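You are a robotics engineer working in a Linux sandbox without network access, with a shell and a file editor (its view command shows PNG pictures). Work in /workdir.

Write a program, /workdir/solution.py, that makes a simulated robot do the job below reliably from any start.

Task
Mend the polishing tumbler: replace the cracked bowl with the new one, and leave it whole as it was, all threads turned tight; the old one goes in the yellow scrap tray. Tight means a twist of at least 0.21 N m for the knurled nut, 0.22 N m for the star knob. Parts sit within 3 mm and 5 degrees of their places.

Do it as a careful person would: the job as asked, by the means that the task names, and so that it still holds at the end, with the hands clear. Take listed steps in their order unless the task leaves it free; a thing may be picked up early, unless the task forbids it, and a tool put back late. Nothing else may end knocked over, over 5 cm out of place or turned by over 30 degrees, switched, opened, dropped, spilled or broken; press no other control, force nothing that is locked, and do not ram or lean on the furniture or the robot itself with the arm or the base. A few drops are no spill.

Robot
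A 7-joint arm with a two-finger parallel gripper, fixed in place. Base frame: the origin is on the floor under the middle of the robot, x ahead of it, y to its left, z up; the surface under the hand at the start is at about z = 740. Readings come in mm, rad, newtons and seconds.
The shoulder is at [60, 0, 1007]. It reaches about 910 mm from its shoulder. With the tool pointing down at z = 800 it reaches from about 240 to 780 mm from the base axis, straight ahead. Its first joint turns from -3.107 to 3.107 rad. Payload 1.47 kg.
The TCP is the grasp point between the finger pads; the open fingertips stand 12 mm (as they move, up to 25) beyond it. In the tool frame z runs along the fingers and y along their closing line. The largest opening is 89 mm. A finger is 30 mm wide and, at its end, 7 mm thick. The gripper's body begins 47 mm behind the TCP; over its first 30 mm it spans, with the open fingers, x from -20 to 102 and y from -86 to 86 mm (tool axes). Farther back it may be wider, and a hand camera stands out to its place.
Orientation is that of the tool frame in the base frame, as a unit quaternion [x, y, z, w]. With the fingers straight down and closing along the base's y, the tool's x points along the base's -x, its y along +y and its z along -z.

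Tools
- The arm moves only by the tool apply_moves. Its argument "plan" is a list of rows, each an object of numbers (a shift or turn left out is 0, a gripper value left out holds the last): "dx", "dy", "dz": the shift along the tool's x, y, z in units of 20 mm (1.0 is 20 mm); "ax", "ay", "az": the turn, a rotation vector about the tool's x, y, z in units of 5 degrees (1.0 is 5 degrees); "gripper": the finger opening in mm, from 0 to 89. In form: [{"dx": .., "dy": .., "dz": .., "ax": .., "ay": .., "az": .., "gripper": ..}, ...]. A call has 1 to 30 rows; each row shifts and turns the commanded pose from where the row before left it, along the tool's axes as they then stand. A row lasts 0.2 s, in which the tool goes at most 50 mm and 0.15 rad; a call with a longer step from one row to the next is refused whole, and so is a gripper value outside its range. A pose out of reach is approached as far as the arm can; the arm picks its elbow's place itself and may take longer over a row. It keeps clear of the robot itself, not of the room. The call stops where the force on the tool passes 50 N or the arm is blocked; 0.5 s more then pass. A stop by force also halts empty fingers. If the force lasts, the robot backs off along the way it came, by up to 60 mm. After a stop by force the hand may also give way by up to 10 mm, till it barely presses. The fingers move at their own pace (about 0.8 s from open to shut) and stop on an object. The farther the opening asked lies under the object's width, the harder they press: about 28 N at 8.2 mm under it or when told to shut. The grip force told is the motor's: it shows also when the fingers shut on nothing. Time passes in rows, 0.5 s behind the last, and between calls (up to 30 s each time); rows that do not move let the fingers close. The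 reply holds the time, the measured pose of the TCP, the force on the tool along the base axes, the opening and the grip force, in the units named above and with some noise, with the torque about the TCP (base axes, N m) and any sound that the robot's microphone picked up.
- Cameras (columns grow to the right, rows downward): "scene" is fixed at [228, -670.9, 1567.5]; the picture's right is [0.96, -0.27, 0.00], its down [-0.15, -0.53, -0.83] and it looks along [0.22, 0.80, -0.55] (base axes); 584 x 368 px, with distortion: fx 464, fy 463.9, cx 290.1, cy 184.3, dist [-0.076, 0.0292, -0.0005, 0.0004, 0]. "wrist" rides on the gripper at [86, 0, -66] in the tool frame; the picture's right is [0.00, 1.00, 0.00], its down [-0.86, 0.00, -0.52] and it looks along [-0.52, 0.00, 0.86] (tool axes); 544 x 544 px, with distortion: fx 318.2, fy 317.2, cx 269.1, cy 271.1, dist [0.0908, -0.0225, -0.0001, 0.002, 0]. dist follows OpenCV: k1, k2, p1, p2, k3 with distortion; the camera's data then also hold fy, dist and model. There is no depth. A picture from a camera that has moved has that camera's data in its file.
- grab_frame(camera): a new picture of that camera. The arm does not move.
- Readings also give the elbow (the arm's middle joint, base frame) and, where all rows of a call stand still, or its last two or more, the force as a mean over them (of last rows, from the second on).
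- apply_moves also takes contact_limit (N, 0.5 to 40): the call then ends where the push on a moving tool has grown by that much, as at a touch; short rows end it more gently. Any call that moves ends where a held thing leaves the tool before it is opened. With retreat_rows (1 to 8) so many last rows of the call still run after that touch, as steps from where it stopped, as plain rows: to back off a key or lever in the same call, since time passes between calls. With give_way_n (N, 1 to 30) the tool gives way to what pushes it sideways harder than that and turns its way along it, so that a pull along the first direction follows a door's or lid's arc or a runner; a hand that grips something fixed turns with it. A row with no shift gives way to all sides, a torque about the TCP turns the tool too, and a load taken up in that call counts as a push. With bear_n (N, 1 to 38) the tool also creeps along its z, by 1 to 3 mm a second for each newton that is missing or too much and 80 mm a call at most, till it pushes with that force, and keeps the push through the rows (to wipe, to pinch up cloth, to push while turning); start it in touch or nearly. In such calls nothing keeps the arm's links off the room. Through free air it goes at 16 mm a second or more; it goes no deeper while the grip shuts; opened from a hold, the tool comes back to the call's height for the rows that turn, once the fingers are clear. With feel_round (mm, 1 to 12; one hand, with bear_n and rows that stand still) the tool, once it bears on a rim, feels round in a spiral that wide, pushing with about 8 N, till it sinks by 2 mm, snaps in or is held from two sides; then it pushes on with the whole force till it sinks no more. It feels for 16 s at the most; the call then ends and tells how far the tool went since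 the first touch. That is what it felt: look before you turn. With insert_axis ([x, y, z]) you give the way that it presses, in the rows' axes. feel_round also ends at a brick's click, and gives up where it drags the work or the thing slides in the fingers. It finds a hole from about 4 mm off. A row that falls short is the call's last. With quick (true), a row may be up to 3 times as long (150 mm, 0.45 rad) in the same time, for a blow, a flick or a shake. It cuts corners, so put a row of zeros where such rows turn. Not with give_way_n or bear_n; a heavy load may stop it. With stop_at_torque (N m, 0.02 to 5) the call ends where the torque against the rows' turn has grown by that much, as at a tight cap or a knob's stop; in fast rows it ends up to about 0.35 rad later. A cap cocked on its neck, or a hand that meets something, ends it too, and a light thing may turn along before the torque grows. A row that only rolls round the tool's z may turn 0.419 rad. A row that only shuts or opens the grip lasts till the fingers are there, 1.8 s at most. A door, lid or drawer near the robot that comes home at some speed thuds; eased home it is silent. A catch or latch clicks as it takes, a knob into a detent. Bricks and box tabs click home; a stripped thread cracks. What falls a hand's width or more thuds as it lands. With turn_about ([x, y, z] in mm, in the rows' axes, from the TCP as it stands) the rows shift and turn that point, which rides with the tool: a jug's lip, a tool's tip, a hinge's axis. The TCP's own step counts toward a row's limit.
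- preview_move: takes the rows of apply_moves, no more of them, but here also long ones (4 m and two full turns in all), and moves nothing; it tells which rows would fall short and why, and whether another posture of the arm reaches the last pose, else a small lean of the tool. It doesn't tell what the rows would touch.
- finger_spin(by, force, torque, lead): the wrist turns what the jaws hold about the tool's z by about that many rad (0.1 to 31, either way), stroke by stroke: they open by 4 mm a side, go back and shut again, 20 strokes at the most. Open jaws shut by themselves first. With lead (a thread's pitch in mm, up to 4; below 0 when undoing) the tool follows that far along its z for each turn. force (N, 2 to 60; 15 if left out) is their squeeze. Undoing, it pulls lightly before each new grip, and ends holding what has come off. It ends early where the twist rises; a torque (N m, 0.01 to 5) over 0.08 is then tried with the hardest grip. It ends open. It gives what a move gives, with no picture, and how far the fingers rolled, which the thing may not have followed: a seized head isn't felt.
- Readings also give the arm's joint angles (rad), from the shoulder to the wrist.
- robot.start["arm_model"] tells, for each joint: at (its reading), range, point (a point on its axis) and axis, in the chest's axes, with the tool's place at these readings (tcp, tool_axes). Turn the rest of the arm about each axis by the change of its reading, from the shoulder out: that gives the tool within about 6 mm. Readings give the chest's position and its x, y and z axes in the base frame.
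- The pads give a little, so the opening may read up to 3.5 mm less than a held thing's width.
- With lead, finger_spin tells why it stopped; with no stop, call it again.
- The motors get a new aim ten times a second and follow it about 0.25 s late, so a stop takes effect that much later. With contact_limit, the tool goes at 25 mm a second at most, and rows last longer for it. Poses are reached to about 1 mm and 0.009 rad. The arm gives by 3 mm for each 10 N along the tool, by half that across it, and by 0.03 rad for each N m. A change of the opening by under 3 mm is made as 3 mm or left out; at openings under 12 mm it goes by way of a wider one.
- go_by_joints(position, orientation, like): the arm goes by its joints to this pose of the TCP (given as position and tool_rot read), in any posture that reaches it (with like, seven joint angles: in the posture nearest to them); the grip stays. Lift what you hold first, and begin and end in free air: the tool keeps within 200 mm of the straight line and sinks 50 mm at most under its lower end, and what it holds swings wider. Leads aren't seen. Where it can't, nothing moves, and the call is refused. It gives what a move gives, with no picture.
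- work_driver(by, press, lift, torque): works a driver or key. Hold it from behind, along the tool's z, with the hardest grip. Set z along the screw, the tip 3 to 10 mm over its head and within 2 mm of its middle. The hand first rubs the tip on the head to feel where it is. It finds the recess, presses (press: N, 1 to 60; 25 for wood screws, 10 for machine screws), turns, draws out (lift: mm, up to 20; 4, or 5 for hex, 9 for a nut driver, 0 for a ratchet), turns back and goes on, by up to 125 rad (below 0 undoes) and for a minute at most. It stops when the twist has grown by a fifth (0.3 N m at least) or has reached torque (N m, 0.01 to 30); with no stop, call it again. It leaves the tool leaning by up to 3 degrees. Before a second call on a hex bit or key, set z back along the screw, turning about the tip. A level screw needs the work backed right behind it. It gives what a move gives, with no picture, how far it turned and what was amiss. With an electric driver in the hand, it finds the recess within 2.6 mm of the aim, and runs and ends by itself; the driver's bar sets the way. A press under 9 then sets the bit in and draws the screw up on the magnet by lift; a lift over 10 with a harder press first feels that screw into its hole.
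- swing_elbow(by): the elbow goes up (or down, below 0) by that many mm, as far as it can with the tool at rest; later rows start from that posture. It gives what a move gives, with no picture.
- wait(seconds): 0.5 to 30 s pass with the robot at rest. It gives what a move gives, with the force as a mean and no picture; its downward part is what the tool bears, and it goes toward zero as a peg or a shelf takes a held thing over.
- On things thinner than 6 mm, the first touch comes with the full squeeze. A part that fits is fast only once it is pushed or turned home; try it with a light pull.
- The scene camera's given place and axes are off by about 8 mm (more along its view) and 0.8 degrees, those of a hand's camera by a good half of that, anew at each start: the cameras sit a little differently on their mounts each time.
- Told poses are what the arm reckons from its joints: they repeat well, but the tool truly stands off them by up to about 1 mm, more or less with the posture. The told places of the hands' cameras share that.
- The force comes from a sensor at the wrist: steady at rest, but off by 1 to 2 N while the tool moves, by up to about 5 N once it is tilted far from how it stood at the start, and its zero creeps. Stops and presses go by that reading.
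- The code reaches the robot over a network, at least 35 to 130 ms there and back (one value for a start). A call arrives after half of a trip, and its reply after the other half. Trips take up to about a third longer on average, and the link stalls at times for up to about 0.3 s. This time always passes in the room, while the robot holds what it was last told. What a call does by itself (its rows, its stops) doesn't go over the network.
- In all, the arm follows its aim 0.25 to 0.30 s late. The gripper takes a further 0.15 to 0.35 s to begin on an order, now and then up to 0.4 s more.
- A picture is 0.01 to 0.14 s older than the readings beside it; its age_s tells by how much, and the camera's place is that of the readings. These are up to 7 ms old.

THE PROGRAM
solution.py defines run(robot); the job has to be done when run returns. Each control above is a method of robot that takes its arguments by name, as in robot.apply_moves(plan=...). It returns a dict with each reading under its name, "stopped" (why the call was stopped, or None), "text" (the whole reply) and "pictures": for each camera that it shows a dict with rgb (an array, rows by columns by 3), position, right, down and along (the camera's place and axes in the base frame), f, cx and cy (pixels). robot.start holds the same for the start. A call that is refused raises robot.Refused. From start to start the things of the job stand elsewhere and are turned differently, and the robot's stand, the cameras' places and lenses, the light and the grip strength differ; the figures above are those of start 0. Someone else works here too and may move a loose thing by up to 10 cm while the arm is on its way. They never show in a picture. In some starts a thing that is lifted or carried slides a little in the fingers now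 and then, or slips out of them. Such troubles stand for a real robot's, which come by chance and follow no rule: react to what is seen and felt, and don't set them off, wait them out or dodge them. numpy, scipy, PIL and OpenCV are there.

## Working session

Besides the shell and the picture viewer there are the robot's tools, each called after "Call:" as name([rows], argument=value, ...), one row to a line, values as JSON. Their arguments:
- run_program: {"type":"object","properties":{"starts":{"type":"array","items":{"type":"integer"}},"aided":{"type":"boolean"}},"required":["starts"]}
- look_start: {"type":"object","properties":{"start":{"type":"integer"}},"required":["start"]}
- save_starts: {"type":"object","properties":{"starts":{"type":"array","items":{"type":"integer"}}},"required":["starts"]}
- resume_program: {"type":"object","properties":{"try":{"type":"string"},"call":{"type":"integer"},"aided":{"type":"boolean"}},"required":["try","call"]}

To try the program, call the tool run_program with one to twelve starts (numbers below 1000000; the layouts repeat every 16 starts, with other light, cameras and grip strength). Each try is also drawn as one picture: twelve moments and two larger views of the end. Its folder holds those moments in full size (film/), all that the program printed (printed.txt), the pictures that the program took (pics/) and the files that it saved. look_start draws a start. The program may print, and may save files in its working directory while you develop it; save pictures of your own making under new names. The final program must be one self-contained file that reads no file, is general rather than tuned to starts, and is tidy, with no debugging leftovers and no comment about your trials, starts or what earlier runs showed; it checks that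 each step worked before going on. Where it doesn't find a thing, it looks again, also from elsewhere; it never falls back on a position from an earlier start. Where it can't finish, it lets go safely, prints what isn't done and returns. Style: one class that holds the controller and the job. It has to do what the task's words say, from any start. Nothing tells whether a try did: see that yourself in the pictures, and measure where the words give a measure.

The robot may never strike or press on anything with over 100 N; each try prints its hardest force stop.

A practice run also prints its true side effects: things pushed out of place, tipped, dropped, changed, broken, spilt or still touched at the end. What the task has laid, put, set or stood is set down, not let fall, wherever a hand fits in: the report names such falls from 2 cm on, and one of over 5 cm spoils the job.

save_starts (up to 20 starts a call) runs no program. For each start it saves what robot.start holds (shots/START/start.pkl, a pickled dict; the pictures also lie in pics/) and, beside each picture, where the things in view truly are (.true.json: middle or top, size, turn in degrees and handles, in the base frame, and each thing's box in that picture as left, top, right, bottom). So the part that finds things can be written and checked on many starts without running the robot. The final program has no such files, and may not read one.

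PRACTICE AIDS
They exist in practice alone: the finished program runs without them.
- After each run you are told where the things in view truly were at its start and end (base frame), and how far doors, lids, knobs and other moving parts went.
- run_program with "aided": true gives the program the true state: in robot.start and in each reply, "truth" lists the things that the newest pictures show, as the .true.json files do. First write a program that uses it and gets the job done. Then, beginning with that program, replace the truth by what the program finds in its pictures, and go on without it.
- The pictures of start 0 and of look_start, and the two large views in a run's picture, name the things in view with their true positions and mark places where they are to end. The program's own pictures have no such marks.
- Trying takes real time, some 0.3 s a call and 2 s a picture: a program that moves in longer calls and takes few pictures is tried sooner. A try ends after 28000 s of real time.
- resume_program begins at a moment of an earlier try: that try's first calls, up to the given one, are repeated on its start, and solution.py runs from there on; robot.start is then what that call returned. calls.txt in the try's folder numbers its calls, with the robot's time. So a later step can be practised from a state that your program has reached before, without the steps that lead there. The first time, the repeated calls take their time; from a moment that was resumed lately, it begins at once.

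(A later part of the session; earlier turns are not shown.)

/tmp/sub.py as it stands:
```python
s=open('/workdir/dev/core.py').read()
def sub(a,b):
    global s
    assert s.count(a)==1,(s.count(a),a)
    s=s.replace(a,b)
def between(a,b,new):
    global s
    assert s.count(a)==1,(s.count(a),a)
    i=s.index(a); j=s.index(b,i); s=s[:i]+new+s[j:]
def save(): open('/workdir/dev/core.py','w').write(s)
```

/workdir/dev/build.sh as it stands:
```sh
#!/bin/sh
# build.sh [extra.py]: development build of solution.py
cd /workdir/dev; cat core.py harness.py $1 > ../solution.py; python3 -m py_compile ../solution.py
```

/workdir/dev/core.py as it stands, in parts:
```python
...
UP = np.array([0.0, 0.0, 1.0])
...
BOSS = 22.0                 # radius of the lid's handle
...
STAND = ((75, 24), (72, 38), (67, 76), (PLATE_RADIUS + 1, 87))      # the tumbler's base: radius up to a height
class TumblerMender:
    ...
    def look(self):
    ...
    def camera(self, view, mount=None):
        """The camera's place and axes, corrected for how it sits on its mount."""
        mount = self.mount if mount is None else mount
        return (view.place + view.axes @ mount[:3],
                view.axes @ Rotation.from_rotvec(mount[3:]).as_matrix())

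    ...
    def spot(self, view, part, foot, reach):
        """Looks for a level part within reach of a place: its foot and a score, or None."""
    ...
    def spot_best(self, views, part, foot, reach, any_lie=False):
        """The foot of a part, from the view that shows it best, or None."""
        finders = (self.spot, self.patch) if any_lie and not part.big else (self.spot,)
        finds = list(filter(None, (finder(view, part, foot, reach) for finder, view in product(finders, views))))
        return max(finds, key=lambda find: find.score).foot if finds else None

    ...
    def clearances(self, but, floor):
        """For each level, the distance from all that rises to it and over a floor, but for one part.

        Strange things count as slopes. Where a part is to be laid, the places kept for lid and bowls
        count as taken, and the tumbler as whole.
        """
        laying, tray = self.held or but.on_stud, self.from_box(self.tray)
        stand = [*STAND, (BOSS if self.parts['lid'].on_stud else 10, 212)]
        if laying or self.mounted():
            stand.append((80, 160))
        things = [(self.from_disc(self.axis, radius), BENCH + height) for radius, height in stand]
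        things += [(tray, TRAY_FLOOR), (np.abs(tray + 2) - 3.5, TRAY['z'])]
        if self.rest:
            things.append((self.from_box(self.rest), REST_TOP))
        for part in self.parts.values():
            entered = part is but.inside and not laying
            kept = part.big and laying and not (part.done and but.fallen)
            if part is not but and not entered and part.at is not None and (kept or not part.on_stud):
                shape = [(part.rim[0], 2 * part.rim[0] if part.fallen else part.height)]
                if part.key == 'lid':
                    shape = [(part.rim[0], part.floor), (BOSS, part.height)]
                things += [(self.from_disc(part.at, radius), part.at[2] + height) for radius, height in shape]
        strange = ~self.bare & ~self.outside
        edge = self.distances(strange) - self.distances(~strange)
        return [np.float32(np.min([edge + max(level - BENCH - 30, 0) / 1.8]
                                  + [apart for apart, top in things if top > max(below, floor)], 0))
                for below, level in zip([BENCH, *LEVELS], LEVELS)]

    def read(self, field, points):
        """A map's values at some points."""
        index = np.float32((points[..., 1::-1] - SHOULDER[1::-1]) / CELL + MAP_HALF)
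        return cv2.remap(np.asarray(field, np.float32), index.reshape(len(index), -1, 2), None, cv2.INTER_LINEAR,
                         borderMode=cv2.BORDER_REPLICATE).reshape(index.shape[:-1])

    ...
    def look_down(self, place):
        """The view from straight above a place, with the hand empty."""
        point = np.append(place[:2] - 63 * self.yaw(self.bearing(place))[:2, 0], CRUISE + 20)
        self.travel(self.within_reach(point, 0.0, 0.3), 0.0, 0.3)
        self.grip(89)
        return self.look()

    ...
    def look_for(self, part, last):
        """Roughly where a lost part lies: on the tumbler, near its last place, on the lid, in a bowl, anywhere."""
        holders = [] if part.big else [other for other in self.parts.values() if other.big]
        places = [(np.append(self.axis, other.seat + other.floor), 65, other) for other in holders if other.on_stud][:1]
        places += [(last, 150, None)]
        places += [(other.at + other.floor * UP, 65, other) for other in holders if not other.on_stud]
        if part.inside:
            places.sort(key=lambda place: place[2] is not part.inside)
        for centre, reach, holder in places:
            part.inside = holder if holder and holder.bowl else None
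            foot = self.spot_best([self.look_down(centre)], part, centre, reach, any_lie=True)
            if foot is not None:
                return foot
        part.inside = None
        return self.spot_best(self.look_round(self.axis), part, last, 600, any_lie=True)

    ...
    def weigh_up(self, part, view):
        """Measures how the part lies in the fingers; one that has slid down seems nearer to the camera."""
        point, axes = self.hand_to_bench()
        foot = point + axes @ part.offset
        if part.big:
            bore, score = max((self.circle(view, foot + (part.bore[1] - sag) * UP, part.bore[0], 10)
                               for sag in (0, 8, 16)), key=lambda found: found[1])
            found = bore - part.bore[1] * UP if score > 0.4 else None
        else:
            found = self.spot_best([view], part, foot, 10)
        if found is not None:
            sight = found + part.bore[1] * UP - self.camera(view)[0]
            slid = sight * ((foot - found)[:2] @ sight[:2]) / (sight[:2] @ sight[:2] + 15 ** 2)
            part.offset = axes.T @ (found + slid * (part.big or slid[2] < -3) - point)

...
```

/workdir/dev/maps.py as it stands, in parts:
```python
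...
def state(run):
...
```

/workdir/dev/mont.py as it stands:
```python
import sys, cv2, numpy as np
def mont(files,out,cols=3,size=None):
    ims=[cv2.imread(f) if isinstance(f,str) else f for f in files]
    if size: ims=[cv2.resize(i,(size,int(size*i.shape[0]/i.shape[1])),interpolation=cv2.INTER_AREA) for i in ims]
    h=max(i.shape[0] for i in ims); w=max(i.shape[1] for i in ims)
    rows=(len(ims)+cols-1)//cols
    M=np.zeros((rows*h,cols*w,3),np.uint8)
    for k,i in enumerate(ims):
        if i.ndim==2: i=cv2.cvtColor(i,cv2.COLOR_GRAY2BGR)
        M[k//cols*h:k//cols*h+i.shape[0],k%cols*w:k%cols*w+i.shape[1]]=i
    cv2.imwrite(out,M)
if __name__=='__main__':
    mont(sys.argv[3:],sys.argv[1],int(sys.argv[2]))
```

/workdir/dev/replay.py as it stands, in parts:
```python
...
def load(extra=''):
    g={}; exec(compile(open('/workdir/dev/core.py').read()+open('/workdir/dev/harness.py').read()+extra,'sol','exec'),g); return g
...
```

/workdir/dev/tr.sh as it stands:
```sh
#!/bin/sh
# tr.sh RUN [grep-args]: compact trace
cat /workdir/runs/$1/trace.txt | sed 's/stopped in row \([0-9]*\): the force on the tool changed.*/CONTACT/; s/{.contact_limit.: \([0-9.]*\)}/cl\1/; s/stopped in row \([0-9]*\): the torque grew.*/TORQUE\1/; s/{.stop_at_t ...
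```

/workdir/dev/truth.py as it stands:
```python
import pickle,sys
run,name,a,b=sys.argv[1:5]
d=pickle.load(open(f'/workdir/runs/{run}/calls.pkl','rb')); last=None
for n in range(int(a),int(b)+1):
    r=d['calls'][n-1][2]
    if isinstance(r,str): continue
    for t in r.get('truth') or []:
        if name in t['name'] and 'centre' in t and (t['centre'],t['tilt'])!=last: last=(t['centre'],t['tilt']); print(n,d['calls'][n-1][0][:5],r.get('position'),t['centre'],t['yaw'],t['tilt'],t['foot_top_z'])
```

```bash
cd /workdir/dev; sed -n 636,747p ../runs/051_start207/trace.txt | cut -c1-190
```

```text
== transfer (fibre,put_on)
 unwind () -> None 
  #417 apply1  t837.9 p[425.0, 310.9, 997.2] F[0.8, -0.1, -1.2] Tz0.0 g39.2 j7 0.009  
 choose (fibre,[391.5, 113.5, 753.0],(([0.0, 0.0, -25.6],0.00)),(-2.10,-1.95,- -> {score=40.55 foot=[391.5, 113.5, 753.0] point=[391.5, 113.5, 778.6] room=24.82 roll=-0.45 tilt=0.00 offset=[
  #418 apply11  t840.8 p[391.3, 113.5, 859.2] F[0.5, 0.1, -0.8] Tz0.02 g39.2 j7 -0.56  
  #419 pic
 spot (view,fibre,[391.5, 113.5, 753.0],30) -> {foot=[391.94, 113.41, 753.0] score=0.93} 
  #420 apply1  t841.7 p[391.5, 113.5, 857.7] F[0.5, -0.1, -0.6] Tz0.0 g39.2 j7 -0.56  
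  #421 go_by0  t842.6 p[391.6, 113.5, 857.8] F[0.5, -0.1, -0.7] Tz0.0 g39.2 j7 -0.56  
  #422 apply2 {'contact_limit': 4.0} t846.3 p[391.6, 113.5, 779.2] F[0.8, 0.1, -0.8] Tz0.01 g39.2 j7 -0.452  
  #423 apply1  t847.5 p[391.7, 113.4, 780.2] F[0.7, -0.1, -0.8] Tz0.01 g26.8 j7 -0.454  
  #424 apply1  t848.3 p[391.8, 113.3, 795.1] F[0.7, -0.2, -0.9] Tz0.0 g26.8 j7 -0.485  
  #425 apply15  t852.1 p[424.8, 310.9, 1012.5] F[0.7, -0.2, -0.8] Tz0.0 g26.8 j7 0.0  
  #426 pic
 spot (view,lid,[424.98, 310.65, 889.0],120) -> {foot=[425.04, 310.56, 889.0] score=0.63} 
 follow_stud (view) -> None axis [424.63, 310.78]
 spot (view,fibre,[424.8, 310.9, 985.64],10) -> {foot=[424.7, 310.67, 985.64] score=0.67} 
 weigh_up (fibre,view) -> None offset [-0.23, -0.11, -25.6]
  #427 apply1  t853.0 p[424.6, 311.0, 980.2] F[0.9, 0.2, -1.1] Tz0.0 g26.5 j7 0.01  
  #428 go_by0  t853.8 p[424.7, 310.8, 980.3] F[1.0, 0.1, -0.9] Tz-0.01 g0.0 j7 0.01 the held thing left the tool; the commanded pose is now the  
!! put_on: LookupError('the fibre washer slipped from the fingers')
 unwind () -> None 
  #429 apply1  t855.2 p[424.7, 310.8, 980.2] F[0.9, 0.0, -0.8] Tz-0.01 g40.0 j7 0.01  
  #430 apply5  t856.8 p[376.8, 269.3, 1017.8] F[0.7, -0.4, -0.6] Tz0.04 g40.0 j7 -0.239  
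  #431 apply1  t858.4 p[376.5, 269.7, 1017.5] F[0.7, -0.6, -0.6] Tz0.05 g88.4 j7 -0.239  
  #432 pic
 spot (view,lid,[424.63, 310.78, 889.0],120) -> {foot=[425.36, 310.61, 889.0] score=0.95} 
 spot (view,fibre,[424.63, 310.78, 925.0],5) -> None 
  #433 apply1  t859.3 p[376.5, 269.7, 1017.5] F[0.8, -0.4, -0.5] Tz0.04 g88.4 j7 -0.239  
  #434 apply1  t860.1 p[376.5, 269.7, 1017.5] F[0.8, -0.5, -0.3] Tz0.05 g88.4 j7 -0.239  
  #435 pic
 spot (view,fibre,[424.63, 310.78, 900.0],65) -> None 
 patch (view,fibre,[424.63, 310.78, 900.0],65) -> {foot=[432.03, 302.64, 900.0] score=0.68 heading=-0.85} 
  #436 apply1  t861.1 p[383.0, 262.6, 1017.5] F[0.9, -0.5, -0.8] Tz0.04 g88.4 j7 -0.236  
  #437 apply1  t861.9 p[382.9, 262.7, 1017.7] F[0.8, -0.4, -0.9] Tz0.03 g88.4 j7 -0.236  
  #438 pic
 spot (view,fibre,[432.03, 302.64, 900.0],25) -> None 
 patch (view,fibre,[432.03, 302.64, 900.0],25) -> {foot=[430.55, 304.32, 900.0] score=0.69 heading=-0.85} 
 search (fibre) -> None 
  #439 apply1  t863.7 p[382.9, 262.7, 1017.7] F[0.6, -0.5, -0.9] Tz0.02 g39.2 j7 -0.236  
 choose (fibre,[430.55, 304.32, 900.0],(([0.0, 0.0, -25.6],0.00),([-2.1, 0.0,  -> None 
 choose (fibre,[430.55, 304.32, 900.0],(([-10.0, 0.0, -25.6],0.00),([-7.5, 0.0 -> None 
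 choose (fibre,[430.55, 304.32, 900.0],(([0.0, 0.0, -25.6],0.00),([-2.1, 0.0,  -> None 
 choose (fibre,[430.55, 304.32, 900.0],(([-10.0, 0.0, -25.6],0.00),([-7.5, 0.0 -> None 
 choose (fibre,[430.55, 304.32, 900.0],(([-10.0, 0.0, -25.6],0.00),([-7.5, 0.0 -> {score=-2.31 foot=[430.55, 304.32, 900.0] point=[428.85, 306.16, 925.6] room=-1.26 roll=1.52 tilt=0.00 offse
  #440 apply16  t869.2 p[428.6, 306.4, 1007.2] F[0.4, -0.3, -1.1] Tz0.01 g39.2 j7 1.525  
  #441 apply1 {'contact_limit': 4.0} t870.0 p[428.6, 306.2, 1007.2] F[0.4, -0.1, -0.8] Tz0.02 g39.2 j7 1.524  
  #442 apply1  t870.8 p[428.7, 306.2, 1005.0] F[0.3, 0.2, -0.9] Tz0.0 g39.2 j7 1.525  
  #443 go_by0  t871.6 p[428.8, 306.1, 1005.0] F[0.2, 0.1, -1.0] Tz0.01 g39.2 j7 1.525  
  #444 apply2 {'contact_limit': 4.0} t874.9 p[428.8, 306.5, 949.6] F[0.3, -0.2, 0.2] Tz0.01 g39.2 j7 1.571 stopped in row 2: the force on the tool changed by as much a 
  #445 apply1 {'contact_limit': 8.0} t876.8 p[428.4, 306.0, 979.0] F[0.3, 0.1, -1.0] Tz0.0 g39.2 j7 1.541  
 feel (978.34,8.00) -> False err [-0.4, -0.5, -0.6]
!! pick_up: LookupError('the hand was stopped on its way to the fibre washer')
 unwind () -> None 
  #446 apply1  t877.6 p[428.4, 305.9, 979.0] F[0.2, 0.0, -0.9] Tz0.0 g39.2 j7 1.539  
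  #447 apply9  t880.0 p[376.4, 269.5, 1017.6] F[0.8, -0.4, -0.4] Tz0.05 g39.2 j7 -0.349  
  #448 apply1  t881.6 p[376.7, 269.8, 1017.2] F[0.8, -0.5, -0.3] Tz0.04 g88.7 j7 -0.349  
  #449 pic
 spot (view,lid,[424.63, 310.78, 889.0],120) -> {foot=[425.43, 310.94, 889.0] score=0.95} 
 spot (view,fibre,[424.63, 310.78, 925.0],5) -> None 
  #450 apply1  t882.7 p[376.7, 269.8, 1017.2] F[0.9, -0.4, -0.3] Tz0.04 g88.7 j7 -0.349  
  #451 apply1  t883.5 p[376.7, 269.8, 1017.3] F[0.8, -0.5, -0.5] Tz0.04 g88.7 j7 -0.349  
  #452 pic
 spot (view,fibre,[424.63, 310.78, 900.0],65) -> None 
 patch (view,fibre,[424.63, 310.78, 900.0],65) -> {foot=[432.01, 303.05, 900.0] score=0.68 heading=-0.85} 
  #453 apply1  t884.5 p[383.3, 262.8, 1017.5] F[0.5, -0.5, -0.5] Tz0.03 g88.7 j7 -0.349  
  #454 apply1  t885.3 p[383.1, 263.1, 1017.5] F[0.5, -0.3, -0.5] Tz0.02 g88.7 j7 -0.349  
  #455 pic
 spot (view,fibre,[432.01, 303.05, 900.0],25) -> None 
 patch (view,fibre,[432.01, 303.05, 900.0],25) -> {foot=[430.54, 304.52, 900.0] score=0.69 heading=-0.85} 
 search (fibre) -> None 
  #456 apply1  t887.2 p[383.1, 263.1, 1017.5] F[0.5, -0.6, -0.4] Tz0.03 g39.6 j7 -0.349  
 choose (fibre,[430.54, 304.52, 900.0],(([0.0, 0.0, -25.6],0.00),([-2.1, 0.0,  -> None 
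 choose (fibre,[430.54, 304.52, 900.0],(([-10.0, 0.0, -25.6],0.00),([-7.5, 0.0 -> None 
 choose (fibre,[430.54, 304.52, 900.0],(([0.0, 0.0, -25.6],0.00),([-2.1, 0.0,  -> None 
 choose (fibre,[430.54, 304.52, 900.0],(([-10.0, 0.0, -25.6],0.00),([-7.5, 0.0 -> None 
 choose (fibre,[430.54, 304.52, 900.0],(([-10.0, 0.0, -25.6],0.00),([-7.5, 0.0 -> {score=-2.49 foot=[430.54, 304.52, 900.0] point=[430.54, 304.52, 925.6] room=-1.33 roll=1.52 tilt=0.00 offse
  #457 apply16  t892.7 p[431.0, 303.8, 1006.9] F[0.3, 0.0, -0.5] Tz0.0 g39.6 j7 1.304  
  #458 apply1 {'contact_limit': 4.0} t893.5 p[431.0, 303.6, 1006.8] F[0.4, 0.0, -0.5] Tz0.0 g39.6 j7 1.304  
  #459 apply1  t894.3 p[430.9, 303.6, 1004.7] F[0.3, 0.0, -0.6] Tz0.0 g39.6 j7 1.302  
  #460 go_by0  t895.1 p[430.7, 304.6, 1004.7] F[0.4, -0.1, -0.8] Tz0.01 g39.6 j7 1.304  
  #461 apply2 {'contact_limit': 4.0} t898.3 p[430.8, 304.2, 949.2] F[0.0, -0.3, 0.8] Tz0.01 g40.0 j7 1.255 stopped in row 2: the force on the tool changed by as much a 
  #462 apply1 {'contact_limit': 8.0} t900.1 p[431.0, 304.4, 978.9] F[0.5, 0.1, -0.4] Tz0.01 g39.6 j7 1.279  
 feel (977.94,8.00) -> False err [0.2, 0.2, -0.3]
!! pick_up: LookupError('the hand was stopped on its way to the fibre washer')
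  #463 apply17  t904.1 p[438.4, 311.8, 1201.0] F[0.3, -0.4, -1.2] Tz0.01 g39.6 j7 -0.202  
  #464 go_by0  t907.5 p[438.5, 311.0, 1200.6] F[0.1, -0.5, -0.3] Tz0.01 g39.6 j7 0.01  
 unwind () -> None 
  #465 apply1  t908.3 p[438.6, 310.7, 1200.7] F[0.1, -0.3, -0.3] Tz0.01 g39.6 j7 0.01  
  #466 apply5  t909.9 p[376.2, 270.1, 1016.9] F[0.4, -0.4, -0.5] Tz0.03 g39.6 j7 -0.005  
  #467 apply1  t911.5 p[376.2, 269.8, 1017.3] F[0.7, -0.6, -0.3] Tz0.03 g88.7 j7 -0.005  
  #468 pic
 spot (view,lid,[424.63, 310.78, 889.0],120) -> {foot=[425.21, 310.63, 889.0] score=0.95} 
 spot (view,fibre,[424.63, 310.78, 925.0],5) -> None 
  #469 apply1  t912.4 p[376.2, 269.8, 1017.3] F[0.6, -0.6, -0.2] Tz0.04 g88.7 j7 -0.005  
  #470 apply1  t913.2 p[376.2, 269.8, 1017.3] F[0.6, -0.4, -0.3] Tz0.03 g88.7 j7 -0.005  
  #471 pic
 spot (view,fibre,[424.63, 310.78, 900.0],65) -> None 
 patch (view,fibre,[424.63, 310.78, 900.0],65) -> {foot=[431.94, 302.63, 900.0] score=0.68 heading=-0.85} 
  #472 apply1  t914.2 p[382.6, 262.4, 1017.2] F[0.7, -0.7, -0.9] Tz0.04 g88.7 j7 -0.009  
  #473 apply1  t915.0 p[382.4, 262.5, 1017.2] F[0.7, -0.6, -0.7] Tz0.04 g88.7 j7 -0.009  
  #474 pic
 spot (view,fibre,[431.94, 302.63, 900.0],25) -> None 
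 patch (view,fibre,[431.94, 302.63, 900.0],25) -> {foot=[430.75, 304.33, 900.0] score=0.69 heading=-0.85} 
 search (fibre) -> None 
  #475 apply1  t917.2 p[382.9, 262.7, 1017.0] F[0.8, -0.8, -0.5] Tz0.05 g39.6 j7 -0.009  
 choose (fibre,[430.75, 304.33, 900.0],(([0.0, 0.0, -25.6],0.00),([-2.1, 0.0,  -> None 
 choose (fibre,[430.75, 304.33, 900.0],(([-10.0, 0.0, -25.6],0.00),([-7.5, 0.0 -> None 
 choose (fibre,[430.75, 304.33, 900.0],(([0.0, 0.0, -25.6],0.00),([-2.1, 0.0,  -> None 
 choose (fibre,[430.75, 304.33, 900.0],(([-10.0, 0.0, -25.6],0.00),([-7.5, 0.0 -> None 
!! pick_up: LookupError('the fibre washer is out of reach')
== transfer (lid,lay_aside)
```

```bash
cd /workdir/dev; cat pic.py | head -30; python3 truth.py 051_start207 "red fibre washer" 426 470; python3 pic.py /tmp/a.png 2 1 051_start207:432 051_start207:426
```

```text
"""pic.py OUT COLS SCALE run:call[:x0,y0,x1,y1] ..."""
import sys; sys.path.insert(0,'/workdir/dev')
from replay import *
from mont import mont
ims=[]
for a in sys.argv[4:]:
    p=a.split(':'); f=Fake(p[0]); im=cv2.imread(f.file[int(p[1])-1])
    if len(p)>2: x0,y0,x1,y1=map(int,p[2].split(',')); im=im[y0:y1,x0:x1]
    s=float(sys.argv[3]); ims.append(cv2.resize(im,None,fx=s,fy=s,interpolation=cv2.INTER_CUBIC if s>1 else cv2.INTER_AREA))
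mont(ims,sys.argv[1],int(sys.argv[2]))
426 grab_ None [425.0, 310.0, 988.0] -64.0 0 [985.0, 991.0]
427 apply [424.6, 311.0, 980.2] [424.0, 310.0, 953.0] -64.0 1 [950.0, 956.0]
428 go_by [424.7, 310.8, 980.3] [430.0, 304.0, 939.0] -84.0 68 [922.0, 956.0]
```

View /tmp/a.png

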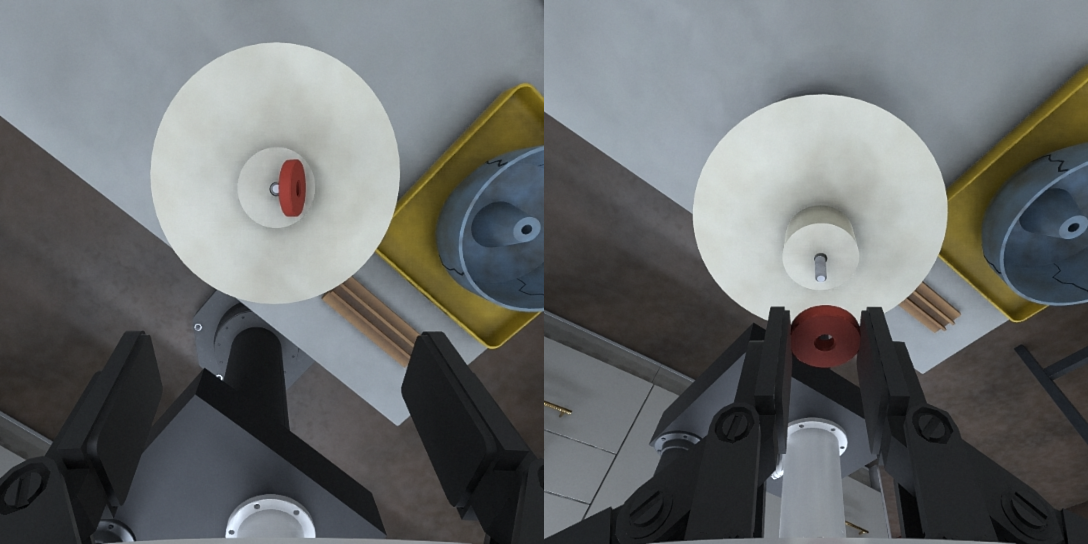

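```bash
cd /workdir/dev; cat > /tmp/e2.py <<'E'
exec(open('/tmp/sub.py').read())
sub('''        stand = [*STAND, (BOSS if self.parts['lid'].on_stud else 10, 212)]
''','''        stand = [*STAND, (10, 212)]
        if self.parts['lid'].on_stud:
            stand.append((BOSS, 185))
''')
between('''        places = [(np.append(self.axis, other.seat + other.floor), 65, other)''','''        part.inside = None
        return self.spot_best(self.look_round''','''        places = [(np.append(self.axis, other.seat), other) for other in holders if other.on_stud][:1]
        places += [(last, None)] + [(other.at, other) for other in holders if not other.on_stud]
        if part.inside:
            places.sort(key=lambda place: place[1] is not part.inside)
        for centre, holder in places:
            part.inside = holder if holder and holder.bowl else None
            view = self.look_down(centre)
            ledges = [(holder.floor, 65)] if holder else [(0, 150)]
            if holder and not holder.bowl:
                ledges.insert(0, (holder.height, BOSS - 5))
            for rise, reach in ledges:
                foot = self.spot_best([view], part, centre + rise * UP, reach, any_lie=True)
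                if foot is not None:
                    return foot
''')
save()
E
python3 /tmp/e2.py; cd ../runs/048_start206; grep -c grab calls.txt; python3 - <<'E'
import glob,cv2,sys
sys.path.insert(0,'/workdir/dev')
from mont import mont
calls=[l.split() for l in open('calls.txt')]
g=[int(c[0]) for c in calls if c[-1].startswith('grab')]
fs=sorted(glob.glob('pics/*_wrist.png'))
print(len(g),len(fs))
fs=fs[-len(g):]
d=dict(zip(g,fs))
ims=[cv2.imread(d[k])[130:430,120:420] for k in (336,343,357,415,418,421)]
mont(ims,'/tmp/a.png',3)
E
```

```text
65
65 66
```

View /tmp/a.png

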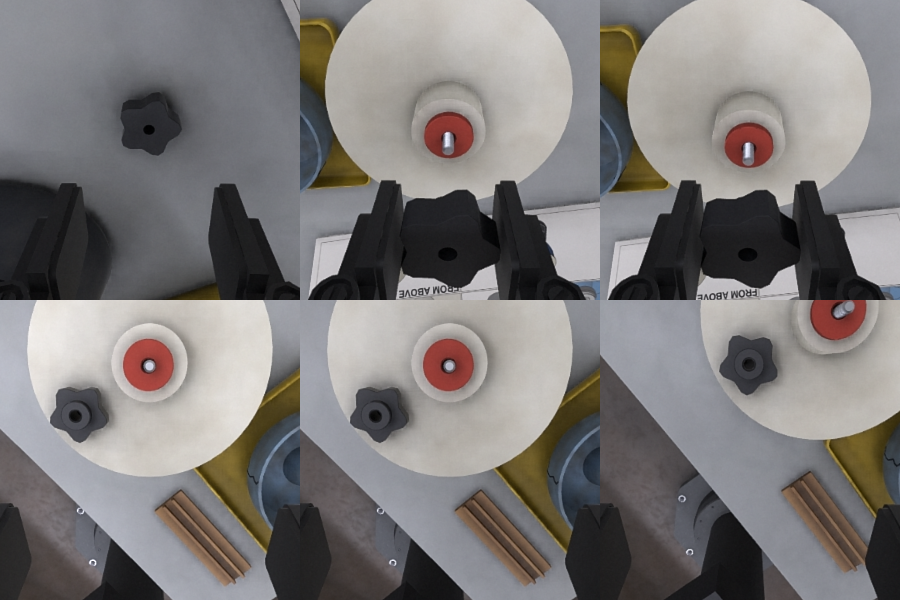

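```bash
cd /workdir/dev; cat maps.py | head -30; cat replay.py | head -50; ./tr.sh 049_start206 200 | grep -n "weigh_up\|calibrate" | head -5; cat ../runs/048_start206/pics/383_wrist.json | head -c 600
```

```text
"""cache of surveyed states"""
import sys,io,contextlib,os; sys.path.insert(0,'/workdir/dev')
from replay import *
KEYS=('mount','datum','axis','bench_colour','tray','rest','bare','outside','votes')
def state(run):
    p=f'/tmp/state_{run}.pkl'
    if not os.path.exists(p):
        with contextlib.redirect_stdout(io.StringIO()): m,f,lines,g=replay(run,24)
        pickle.dump(({k:getattr(m,k) for k in KEYS},m.parts['new'].at),open(p,'wb'))
    d,at=pickle.load(open(p,'rb')); g=load(); f=Fake(run); m=g['TumblerMender'](f)
    for k,v in d.items(): setattr(m,k,v)
    m.parts['new'].at=at
    return m,f,g
import pickle, cv2, sys, glob, numpy as np
class End(BaseException): pass
class Fake:
    class Refused(Exception): pass
    def __init__(s,run,upto=None):
        s.dir=glob.glob(f'/workdir/runs/{run}')[0]; d=pickle.load(open(s.dir+'/calls.pkl','rb')); s.start=d['start']; s.calls=d['calls']; s.n=0; s.upto=upto
        s.pics=sorted(f for f in glob.glob(s.dir+'/pics/*_wrist.png') if not f.endswith('/000_wrist.png')); s.pics.sort(key=lambda f:int(f.split('/')[-1].split('_')[0]))
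        idx=[i for i,c in enumerate(s.calls) if c[0]=='grab_frame' and c[1]['camera']=='wrist']; s.file=dict(zip(idx,s.pics[-len(idx):]))
    def reply(s,i):
        r=s.calls[i][2]
        if isinstance(r,str): raise s.Refused(r)
        if i in s.file: r=dict(r); r['pictures']={'wrist':dict(r['pictures']['wrist'],rgb=cv2.imread(s.file[i])[...,::-1])}
        return r
    def __getattr__(s,name):
        def call(**kw):
            if s.n>=len(s.calls) or s.calls[s.n][0]!=name or (s.upto and s.n>=s.upto): raise End(f'at {s.n}: {name}')
            s.n+=1; return s.reply(s.n-1)
        return call
def load(extra=''):
    g={}; exec(compile(open('/workdir/dev/core.py').read()+open('/workdir/dev/harness.py').read()+extra,'sol','exec'),g); return g
def replay(run,upto=None):
    g=load(); lines=[]; f=Fake(run,upto); spy,m=g['traced'](f,lines)
    try: m.mend()
    except End as e: lines.append(str(e))
    return m,f,lines,g
def view(m,f,n):
    """the view of call number n (1-based)"""
    class R:
        def grab_frame(s,camera): return f.reply(n-1)
    old=m.robot; m.robot=R(); v=m.look(); m.robot=old; return v
34: calibrate () -> None axis [430.73,421.06] mount [0.2,0.57,-7.06,-0.04,0.13,-0.36] datum 0.66
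120: weigh_up (fibre,view) -> None offset [1.73,0.05,-25.6]
148: weigh_up (lid,view) -> None offset [0.02,0.89,-38.37]
187: weigh_up (nut,view) -> None offset [-1.75,0.89,-26.5]
215: weigh_up (steel,view) -> None offset [-0.27,0.29,-25.6]
{"position": [626.4, 548.6, 914.2], "right": [0.861, -0.5086, -0.0028], "down": [-0.4343, -0.7381, 0.5163], "along": [-0.2646, -0.4433, -0.8564], "f": 318.2, "cx": 269.1, "cy": 271.1, "fy": 317.2, "dist": [0.0908, -0.0225, -0.0001, 0.002, 0], "model": "radial", "age_s": 0.016}
```

```bash
cd /workdir/dev; cat > /tmp/k1.py <<'E'
import sys,json,glob; sys.path.insert(0,'/workdir/dev')
from maps import *
m,f,g=state('049_start206')
def views(run):
    d=f'/workdir/runs/{run}/'
    calls=[l.split() for l in open(d+'calls.txt')]
    gs=[int(c[0]) for c in calls if c[-1].startswith('grab')]
    fs=sorted(glob.glob(d+'pics/*_wrist.png'))[-len(gs):]
    return dict(zip(gs,fs))
V=views('048_start206')
def getview(n):
    j=json.load(open(V[n][:-4]+'.json')); j['rgb']=cv2.imread(V[n])[...,::-1]
    class R:
        def grab_frame(s,camera): return {'pictures':{'wrist':j}}
    m.robot=R(); return m.look()
for n in (343,357):
    v=getview(n)
    C=np.array([[0,1,0],[-.857,0,-.515],[-.515,0,.857]]).T
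    T=v.axes@C.T
    tcp=v.place-T@np.array([86,0,-66])-m.datum*g['UP']
    print(n,tcp.round(2),'axis',m.axis.round(2),'tool x',T[:,0].round(2),'rel',(T.T@(tcp-np.append(m.axis,tcp[2]))).round(2))
    p=m.parts['knob']; foot=tcp-26.5*g['UP']
    s=m.spot(v,p,foot,10); print(s, s and (T.T@(s.foot-tcp)).round(2))
E
python3 /tmp/k1.py; ./tr.sh 049_start206 220 | sed -n 36,100p | cut -c1-170 | grep -v "^  #" | head -20
```

```text
343 [ 429.4   421.2  1012.62] axis [430.73 421.06] tool x [-1.    0.09 -0.  ] rel [ 1.33  0.02 -0.01]
namespace(foot=array([436.51965427, 420.35550788, 986.12221317]), score=np.float32(0.9854344)) [-7.05 -0.19 26.53]
357 [ 423.52  421.84 1012.01] axis [430.73 421.06] tool x [-1.    0.08 -0.  ] rel [ 7.24  0.17 -0.01]
namespace(foot=array([430.49222606, 421.01661949, 985.51193851]), score=np.float32(0.9825289)) [-7.   -0.18 26.5 ]
 find_box ((view,view,view),{'size': (140,44),'z': 746.0,'tint': (0.27,-0.3,-> {centre=[339.0,210.0] along=[0.0,1.0] size=(140,44) error=2.00} 
 spot (view,new,[491.42,642.71,740.0],40) -> {foot=[492.97,645.61,740.0] score=0.95} 
 spot (view,new,[491.42,642.71,740.0],40) -> {foot=[492.97,644.04,740.0] score=0.96} 
 spot (view,new,[491.42,642.71,740.0],40) -> None 
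 choose (lid,arr,(([0.0,0.0,-38.0],0.00),([2.16,0.0,-39.25],0.09),([4.06, -> {score=77.91 foot=[330.0,576.0,740.0] point=[330.0,576.0,778.0] room=23.45 roll=0.00 tilt=0.0
== transfer (knob,lay_aside)
 unwind () -> None 
 spot (view,lid,[430.73,421.06,889.0],120) -> {foot=[430.61,421.3,889.0] score=0.75} 
 follow_stud (view) -> None axis [430.73,421.06]
 feel (957.50,4.00) -> False err [-0.13,0.54,0.14]
 feel (974.30,5.00) -> False err [-0.13,-0.3,0.23]
 feel (980.50,5.00) -> False err [-0.13,-0.3,0.24]
 slide (980.50,4) -> True 
 choose (knob,arr,(([0.0,0.0,-26.5],0.00)),arr) -> {score=98.08 foot=[582.0,474.0,740.0] point=[582.0,474.0,766.5] room=21.09 roll=-0.30 tilt=0.00 offset=[0.0,0.0,-26.5]}
!! lay_aside: LookupError('the star knob slipped from the fingers')
 unwind () -> None 
 spot (view,lid,[430.73,421.06,889.0],120) -> {foot=[430.7,420.94,889.0] score=0.96} 
 spot (view,knob,[430.73,421.06,931.0],5) -> None 
 spot (view,knob,[430.73,421.06,900.0],65) -> None 
 patch (view,knob,[430.73,421.06,900.0],65) -> None 
```

```bash
cd /workdir/dev; cat >> /tmp/k1.py <<'E'
print(list(V))
from mont import mont
ks=[k for k in V if k>470][-3:]
ks=[[k for k in V if k>24][2],343]+ks[:2]
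print(ks)
mont([cv2.resize(cv2.imread(V[k])[290:440,190:350],None,fx=2.6,fy=2.6,interpolation=cv2.INTER_CUBIC).astype(float).__pow__(0.8).__mul__(4.5).clip(0,255).astype('uint8') for k in ks],'/tmp/a.png',2)
E
python3 /tmp/k1.py | tail -2
```

```text
[5, 7, 9, 11, 13, 15, 17, 19, 21, 27, 45, 53, 61, 67, 70, 73, 76, 79, 86, 94, 102, 110, 128, 136, 144, 152, 160, 168, 176, 184, 187, 194, 202, 205, 212, 218, 221, 228, 234, 237, 244, 274, 281, 289, 293, 296, 299, 302, 305, 312, 320, 327, 333, 336, 343, 357, 415, 418, 421, 424, 431, 452, 470, 478, 485]
[53, 343, 478, 485]
```

View /tmp/a.png

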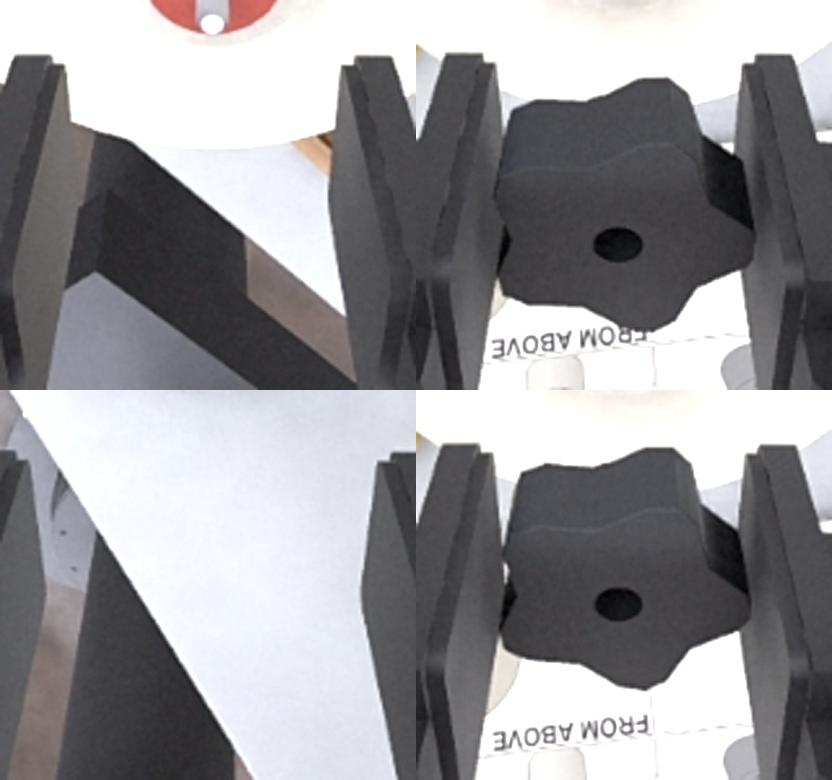

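```bash
cd /workdir/dev; cat > /tmp/k2.py <<'E'
import pickle,glob,numpy as np
from scipy.spatial.transform import Rotation as R
H={'star knob':(26.5-10,37.5),'red fibre washer':(25.6-3,27.5),'knurled nut':(26.5-8,27.2),'thick steel washer':(25.6-2.5,28.9),'rubber cushion':(26.5-4,35.7),'tumbler lid':(38-18,42.5)}
n=0
for d in sorted(glob.glob('/workdir/runs/0[2-5]*/calls.pkl')):
    try: calls=pickle.load(open(d,'rb'))['calls']
    except Exception: continue
    last=None; prev={}
    for i,(name,kw,r) in enumerate(calls):
        if isinstance(r,str): continue
        if 'position' in r: last=r
        if name=='grab_frame' or not r.get('truth') or last is None: continue
        T=R.from_quat(last['tool_rot']).as_matrix(); p=np.array(last['position'])
        for t in r['truth']:
            if t['name'] in H and 'middle' in t:
                rel=T.T@(np.array(t['middle'])-p); h,w=H[t['name']]
                if np.linalg.norm(rel-[0,0,h])<25 and abs(last['finger_gap']-w)<3 and last['grip_force']>5:
                    k=t['name']; n+=1
                    if k in prev and i-prev[k][0]<3 and np.linalg.norm(rel-prev[k][1])>3 and p[2]>790:
                        print(d.split('/')[3],i+1,k[-6:],name[:5],(prev[k][1]-[0,0,h]).round(0),'->',(rel-[0,0,h]).round(0),'z',round(p[2]),'cl' if 'contact_limit' in kw else '')
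                    prev[k]=(i,rel)
print(n)
E
python3 /tmp/k2.py > /tmp/k2.txt; wc -l /tmp/k2.txt; awk 'NR%1==0' /tmp/k2.txt | grep -v " cl$" | head -70
```

```text
1 /tmp/k2.txt
0
```

```bash
cd /workdir/dev; cat truth.py
```

```text
import pickle,sys
run,name,a,b=sys.argv[1:5]
d=pickle.load(open(f'/workdir/runs/{run}/calls.pkl','rb')); last=None
for n in range(int(a),int(b)+1):
    r=d['calls'][n-1][2]
    if isinstance(r,str): continue
    for t in r.get('truth') or []:
        if name in t['name'] and 'centre' in t and (t['centre'],t['tilt'])!=last: last=(t['centre'],t['tilt']); print(n,d['calls'][n-1][0][:5],r.get('position'),t['centre'],t['yaw'],t['tilt'],t['foot_top_z'])
```

```bash
cd /workdir/dev; sed -i "s/'middle'/'centre'/g" /tmp/k2.py; python3 /tmp/k2.py > /tmp/k2.txt; wc -l /tmp/k2.txt; grep -v " cl$" /tmp/k2.txt | head -70
```

```text
177 /tmp/k2.txt
020_start32 99 washer apply [ 2.  1. 14.] -> [ 2.  0. 18.] z 922 
020_start32 234 ed nut apply [ 1. -3.  1.] -> [3. 1. 2.] z 1015 
020_start32 244 washer apply [-1.  1. 13.] -> [ 2.  1. 13.] z 918 
020_start32 246 washer apply [-1.  1. 12.] -> [ 2.  1. 13.] z 917 
020_start32 250 washer apply [-2.  1. 11.] -> [ 2.  1. 11.] z 915 
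020_start32 250 ed nut apply [-2.  1.  1.] -> [2. 1. 2.] z 915 
020_start33 99 washer apply [-0.  0. 12.] -> [-0.  1. 16.] z 920 
020_start34 99 washer apply [ 1. -0. 13.] -> [ 0. -0. 17.] z 922 
020_start35 100 washer apply [-1.  0. 13.] -> [ 0.  1. 17.] z 921 
020_start37 100 washer apply [-1. -0. 12.] -> [-0. -1. 16.] z 920 
020_start38 99 washer apply [ 1. -0. 13.] -> [ 1. -1. 17.] z 921 
020_start38 223 washer apply [-3.  1. 17.] -> [ 1.  1. 14.] z 918 
020_start38 223 ed nut apply [-0. -0.  4.] -> [ 1. -0.  1.] z 918 
020_start40 100 washer apply [ 0.  1. 12.] -> [ 1. -0. 16.] z 920 
020_start41 99 washer apply [ 1.  1. 13.] -> [ 0.  1. 17.] z 921 
020_start42 99 washer apply [-0.  1. 13.] -> [ 0.  1. 17.] z 921 
020_start43 113 washer apply [ 0.  1. 12.] -> [-0.  0. 16.] z 920 
024_start35 114 washer apply [-0.  0. 13.] -> [ 0.  1. 16.] z 920 
024_start36 123 er lid apply [ 0. -1.  1.] -> [ 1. -1. 10.] z 860 
025_start49 100 washer apply [-0. -0. 13.] -> [-1. -1. 17.] z 921 
025_start50 99 washer apply [-0. -1. 12.] -> [-1. -1. 16.] z 920 
025_start51 99 washer apply [ 1.  0. 13.] -> [ 1.  0. 16.] z 920 
025_start52 138 washer apply [ 0. -0. 13.] -> [-0.  0. 16.] z 920 
025_start54 120 washer apply [ 1.  0. 13.] -> [ 1. -0. 17.] z 921 
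025_start55 112 washer apply [ 1. -0. 14.] -> [ 1. -1. 17.] z 921 
025_start56 100 washer apply [ 1.  0. 13.] -> [ 1.  0. 17.] z 921 
025_start60 99 washer apply [-1.  0. 13.] -> [ 0. -0. 16.] z 920 
025_start63 99 washer apply [ 0. -1. 13.] -> [ 1. -1. 17.] z 921 
027_start33 100 washer apply [ 0.  1. 12.] -> [ 0.  0. 16.] z 920 
027_start34 107 washer apply [ 0. -0. 13.] -> [ 0. -0. 17.] z 922 
027_start35 93 washer apply [-2. -1.  6.] -> [-0.  0.  8.] z 912 
027_start35 100 washer apply [ 0.  0. 13.] -> [ 0.  0. 16.] z 920 
027_start36 77 er lid apply [-1. -1.  1.] -> [-0. -1.  7.] z 860 
027_start36 100 washer apply [ 0. -1. 13.] -> [ 1. -1. 17.] z 921 
027_start37 100 washer apply [-0. -0. 13.] -> [ 0. -0. 16.] z 920 
027_start38 99 washer apply [ 0.  0. 13.] -> [ 1. -0. 17.] z 921 
027_start39 33 r knob apply [-2. -1.  1.] -> [1. 1. 1.] z 959 
027_start39 100 washer apply [-1.  1. 13.] -> [-0.  0. 17.] z 921 
028_start32 99 washer apply [ 1.  0. 13.] -> [ 1.  0. 17.] z 922 
028_start32 158 ushion apply [-9.  1. -5.] -> [-8. -2. -3.] z 851 
028_start32 393 ed nut apply [-1.  1.  0.] -> [3. 0. 0.] z 918 
028_start32 394 ed nut apply [3. 0. 0.] -> [-0.  2.  0.] z 917 
028_start32 397 ed nut apply [-1.  2.  0.] -> [2. 0. 1.] z 916 
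028_start32 401 washer apply [ 0.  1. 11.] -> [ 2. -1. 11.] z 915 
028_start32 401 ed nut apply [-1.  1.  1.] -> [3. 0. 2.] z 915 
028_start32 405 ed nut apply [-0.  1.  1.] -> [2. 0. 3.] z 914 
028_start32 406 ed nut apply [2. 0. 3.] -> [-1.  1.  3.] z 913 
028_start32 407 ed nut apply [-1.  1.  3.] -> [2. 0. 2.] z 913 
028_start32 408 washer apply [ 2. -1.  9.] -> [-1. -1.  8.] z 912 
028_start32 408 ed nut apply [2. 0. 2.] -> [-1. -1.  1.] z 912 
028_start32 539 r knob apply [-1.  1.  2.] -> [2. 0. 2.] z 964 
028_start32 543 r knob apply [-1.  1.  2.] -> [2. 1. 1.] z 963 
028_start32 549 r knob apply [-2.  1.  2.] -> [2. 0. 1.] z 961 
028_start32 554 r knob apply [1. 0. 2.] -> [-2. -1.  2.] z 959 
028_start35 100 washer apply [-0.  0. 13.] -> [ 1. -0. 17.] z 921 
028_start36 125 washer apply [ 1. -0. 13.] -> [ 0.  0. 17.] z 921 
028_start37 100 washer apply [ 0. -0. 13.] -> [ 0. -1. 17.] z 921 
028_start38 99 washer apply [ 0. -0. 14.] -> [ 1. -1. 17.] z 921 
042_start64 99 washer apply [-1.  0. 12.] -> [-1. -0. 16.] z 920 
042_start65 92 washer apply [ 1. -1.  6.] -> [-2. -0.  7.] z 911 
042_start65 100 washer apply [-0. -1. 12.] -> [-0. -1. 16.] z 920 
042_start66 99 washer apply [ 1.  0. 12.] -> [ 1. -1. 16.] z 920 
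042_start67 100 washer apply [-0.  1. 13.] -> [-0.  1. 17.] z 921 
042_start68 100 washer apply [ 0.  1. 12.] -> [ 0.  1. 16.] z 920 
042_start69 100 washer apply [ 0. -0. 12.] -> [ 1.  0. 16.] z 920 
043_start70 99 washer apply [ 0. -0. 12.] -> [ 1. -0. 16.] z 920 
043_start71 99 washer apply [ 0.  0. 13.] -> [ 1. -0. 17.] z 921 
043_start72 100 washer apply [ 0.  0. 13.] -> [-0.  0. 16.] z 920 
043_start73 99 washer apply [ 0. -0. 12.] -> [ 1. -1. 16.] z 920 
043_start73 244 washer apply [-1.  1.  8.] -> [ 2. -0.  6.] z 910 
```

```bash
cd /workdir/dev; awk '{z=($(NF)=="cl")?$(NF-1):$NF; if (z>972 || z<890) print}' /tmp/k2.txt | head -50
```

```text
020_start32 234 ed nut apply [ 1. -3.  1.] -> [3. 1. 2.] z 1015 
024_start36 123 er lid apply [ 0. -1.  1.] -> [ 1. -1. 10.] z 860 
027_start36 77 er lid apply [-1. -1.  1.] -> [-0. -1.  7.] z 860 
028_start32 158 ushion apply [-9.  1. -5.] -> [-8. -2. -3.] z 851 
047_start101 644 r knob apply [0. 0. 0.] -> [ 0. -0. -3.] z 847 
13287
```

```bash
cd /workdir/dev; cat > /tmp/k3.py <<'E'
import glob,re,numpy as np,collections
D=collections.defaultdict(list)
for f in glob.glob('/workdir/runs/0[2-5]*/trace.txt'):
    ph=None
    for l in open(f):
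        if l.startswith('== transfer'): ph=l.strip().split(',')[-1][:-1]
        m=re.match(r' weigh_up \((\w+),view\).*offset \[(.*)\]',l)
        if m and ph=='put_on': D[m[1]].append([float(x) for x in m[2].split(',')])
for k,v in D.items():
    v=np.array(v); print(k,len(v),'x pct',np.percentile(v[:,0],[0,2,10,50,90,98,100]).round(1),'y',np.percentile(v[:,1],[0,2,98,100]).round(1))
E
python3 /tmp/k3.py
```

```text
new 73 x pct [-1.2 -0.9 -0.7  0.1  5.1  7.5  8.6] y [-73.7 -73.6  74.1  74.3]
cushion 130 x pct [-2.5 -1.8 -0.8  0.1  1.2  2.2  7.8] y [-1.2 -1.   1.1  1.4]
steel 60 x pct [-2.5 -1.9 -1.1 -0.1  0.6  0.9  1.8] y [-1.  -1.   0.9  1.3]
nut 48 x pct [-3.6 -2.9 -1.9 -0.4  0.9  1.8  2.6] y [-0.7 -0.7  1.   1.4]
lid 48 x pct [-0.  -0.  -0.   0.   8.1  8.3  8.5] y [-1.1 -1.   1.2  1.4]
fibre 49 x pct [-2.4 -2.2 -1.6 -0.4  0.3  1.   1. ] y [-1.  -0.8  1.1  1.2]
knob 43 x pct [-3.1 -3.  -1.7 -0.6  1.1  1.5  1.7] y [-1.  -0.8  0.9  1. ]
```

```bash
cd /workdir/dev; cat > /tmp/e3.py <<'E'
exec(open('/tmp/sub.py').read())
sub('''"""Measures how the part lies in the fingers; one that has slid down seems nearer to the camera."""''','''"""Measures how the part lies in the fingers; a large shift in the picture is a slide along them."""''')
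sub("(part.big or slid[2] < -3)","(part.big or not -3 < slid[2] < 4)")
save()
E
python3 /tmp/e3.py; python3 mkres.py 051_start207 428 "m.held=None; P['fibre'].fallen=True; P['fibre'].on_stud=False; P['fibre'].at=np.append(m.axis,740.)"; grep -n "^42[6-9] " ../runs/051_start207/calls.txt
```

```text
426:426 852.1 s grab_frame
427:427 853.0 s apply_moves
428:428 853.8 s go_by_joints
429:429 855.2 s apply_movesat 428: apply_moves
```

Call:
resume_program(try="051_start207", call=428, aided=true)

```text
start 207: the program ran to its end; ended at 1087 s after 117 calls; force stops 0; side effects: none; picture: runs/052_start207/film.png
truly, at the start (base frame, mm): tumbler base middle [424.0, 310.0, 843.0], turned -64.0 degrees; new bowl middle [401.0, 549.0, 775.0], turned -94.0 degrees; tumbler lid middle [424.0, 310.0, 907.0], turned -64.0 degrees; red fibre washer middle [424.0, 310.0, 928.0], turned -64.0 degrees; star knob middle [424.0, 310.0, 941.0], turned -64.0 degrees; cracked bowl middle [424.0, 310.0, 860.0], turned -64.0 degrees
truly, at the end (base frame, mm): tumbler base middle [424.0, 310.0, 843.0], turned -64.0 degrees; new bowl middle [425.0, 310.0, 860.0], turned 148.0 degrees; tumbler lid middle [424.0, 310.0, 907.0], turned -63.0 degrees; red fibre washer middle [425.0, 310.0, 928.0], turned -43.0 degrees; star knob middle [424.0, 310.0, 941.0], turned -113.0 degrees; cracked bowl middle [552.0, 97.0, 779.0], turned -12.0 degrees; ribbed washer rest middle [388.0, 110.0, 746.0], turned -90.0 degrees; yellow scrap tray middle [548.0, 95.0, 752.0], turned -90.0 degrees
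the star knob is not where it was; trying again
The tumbler is mended.
t 1086.7 calls 117
```

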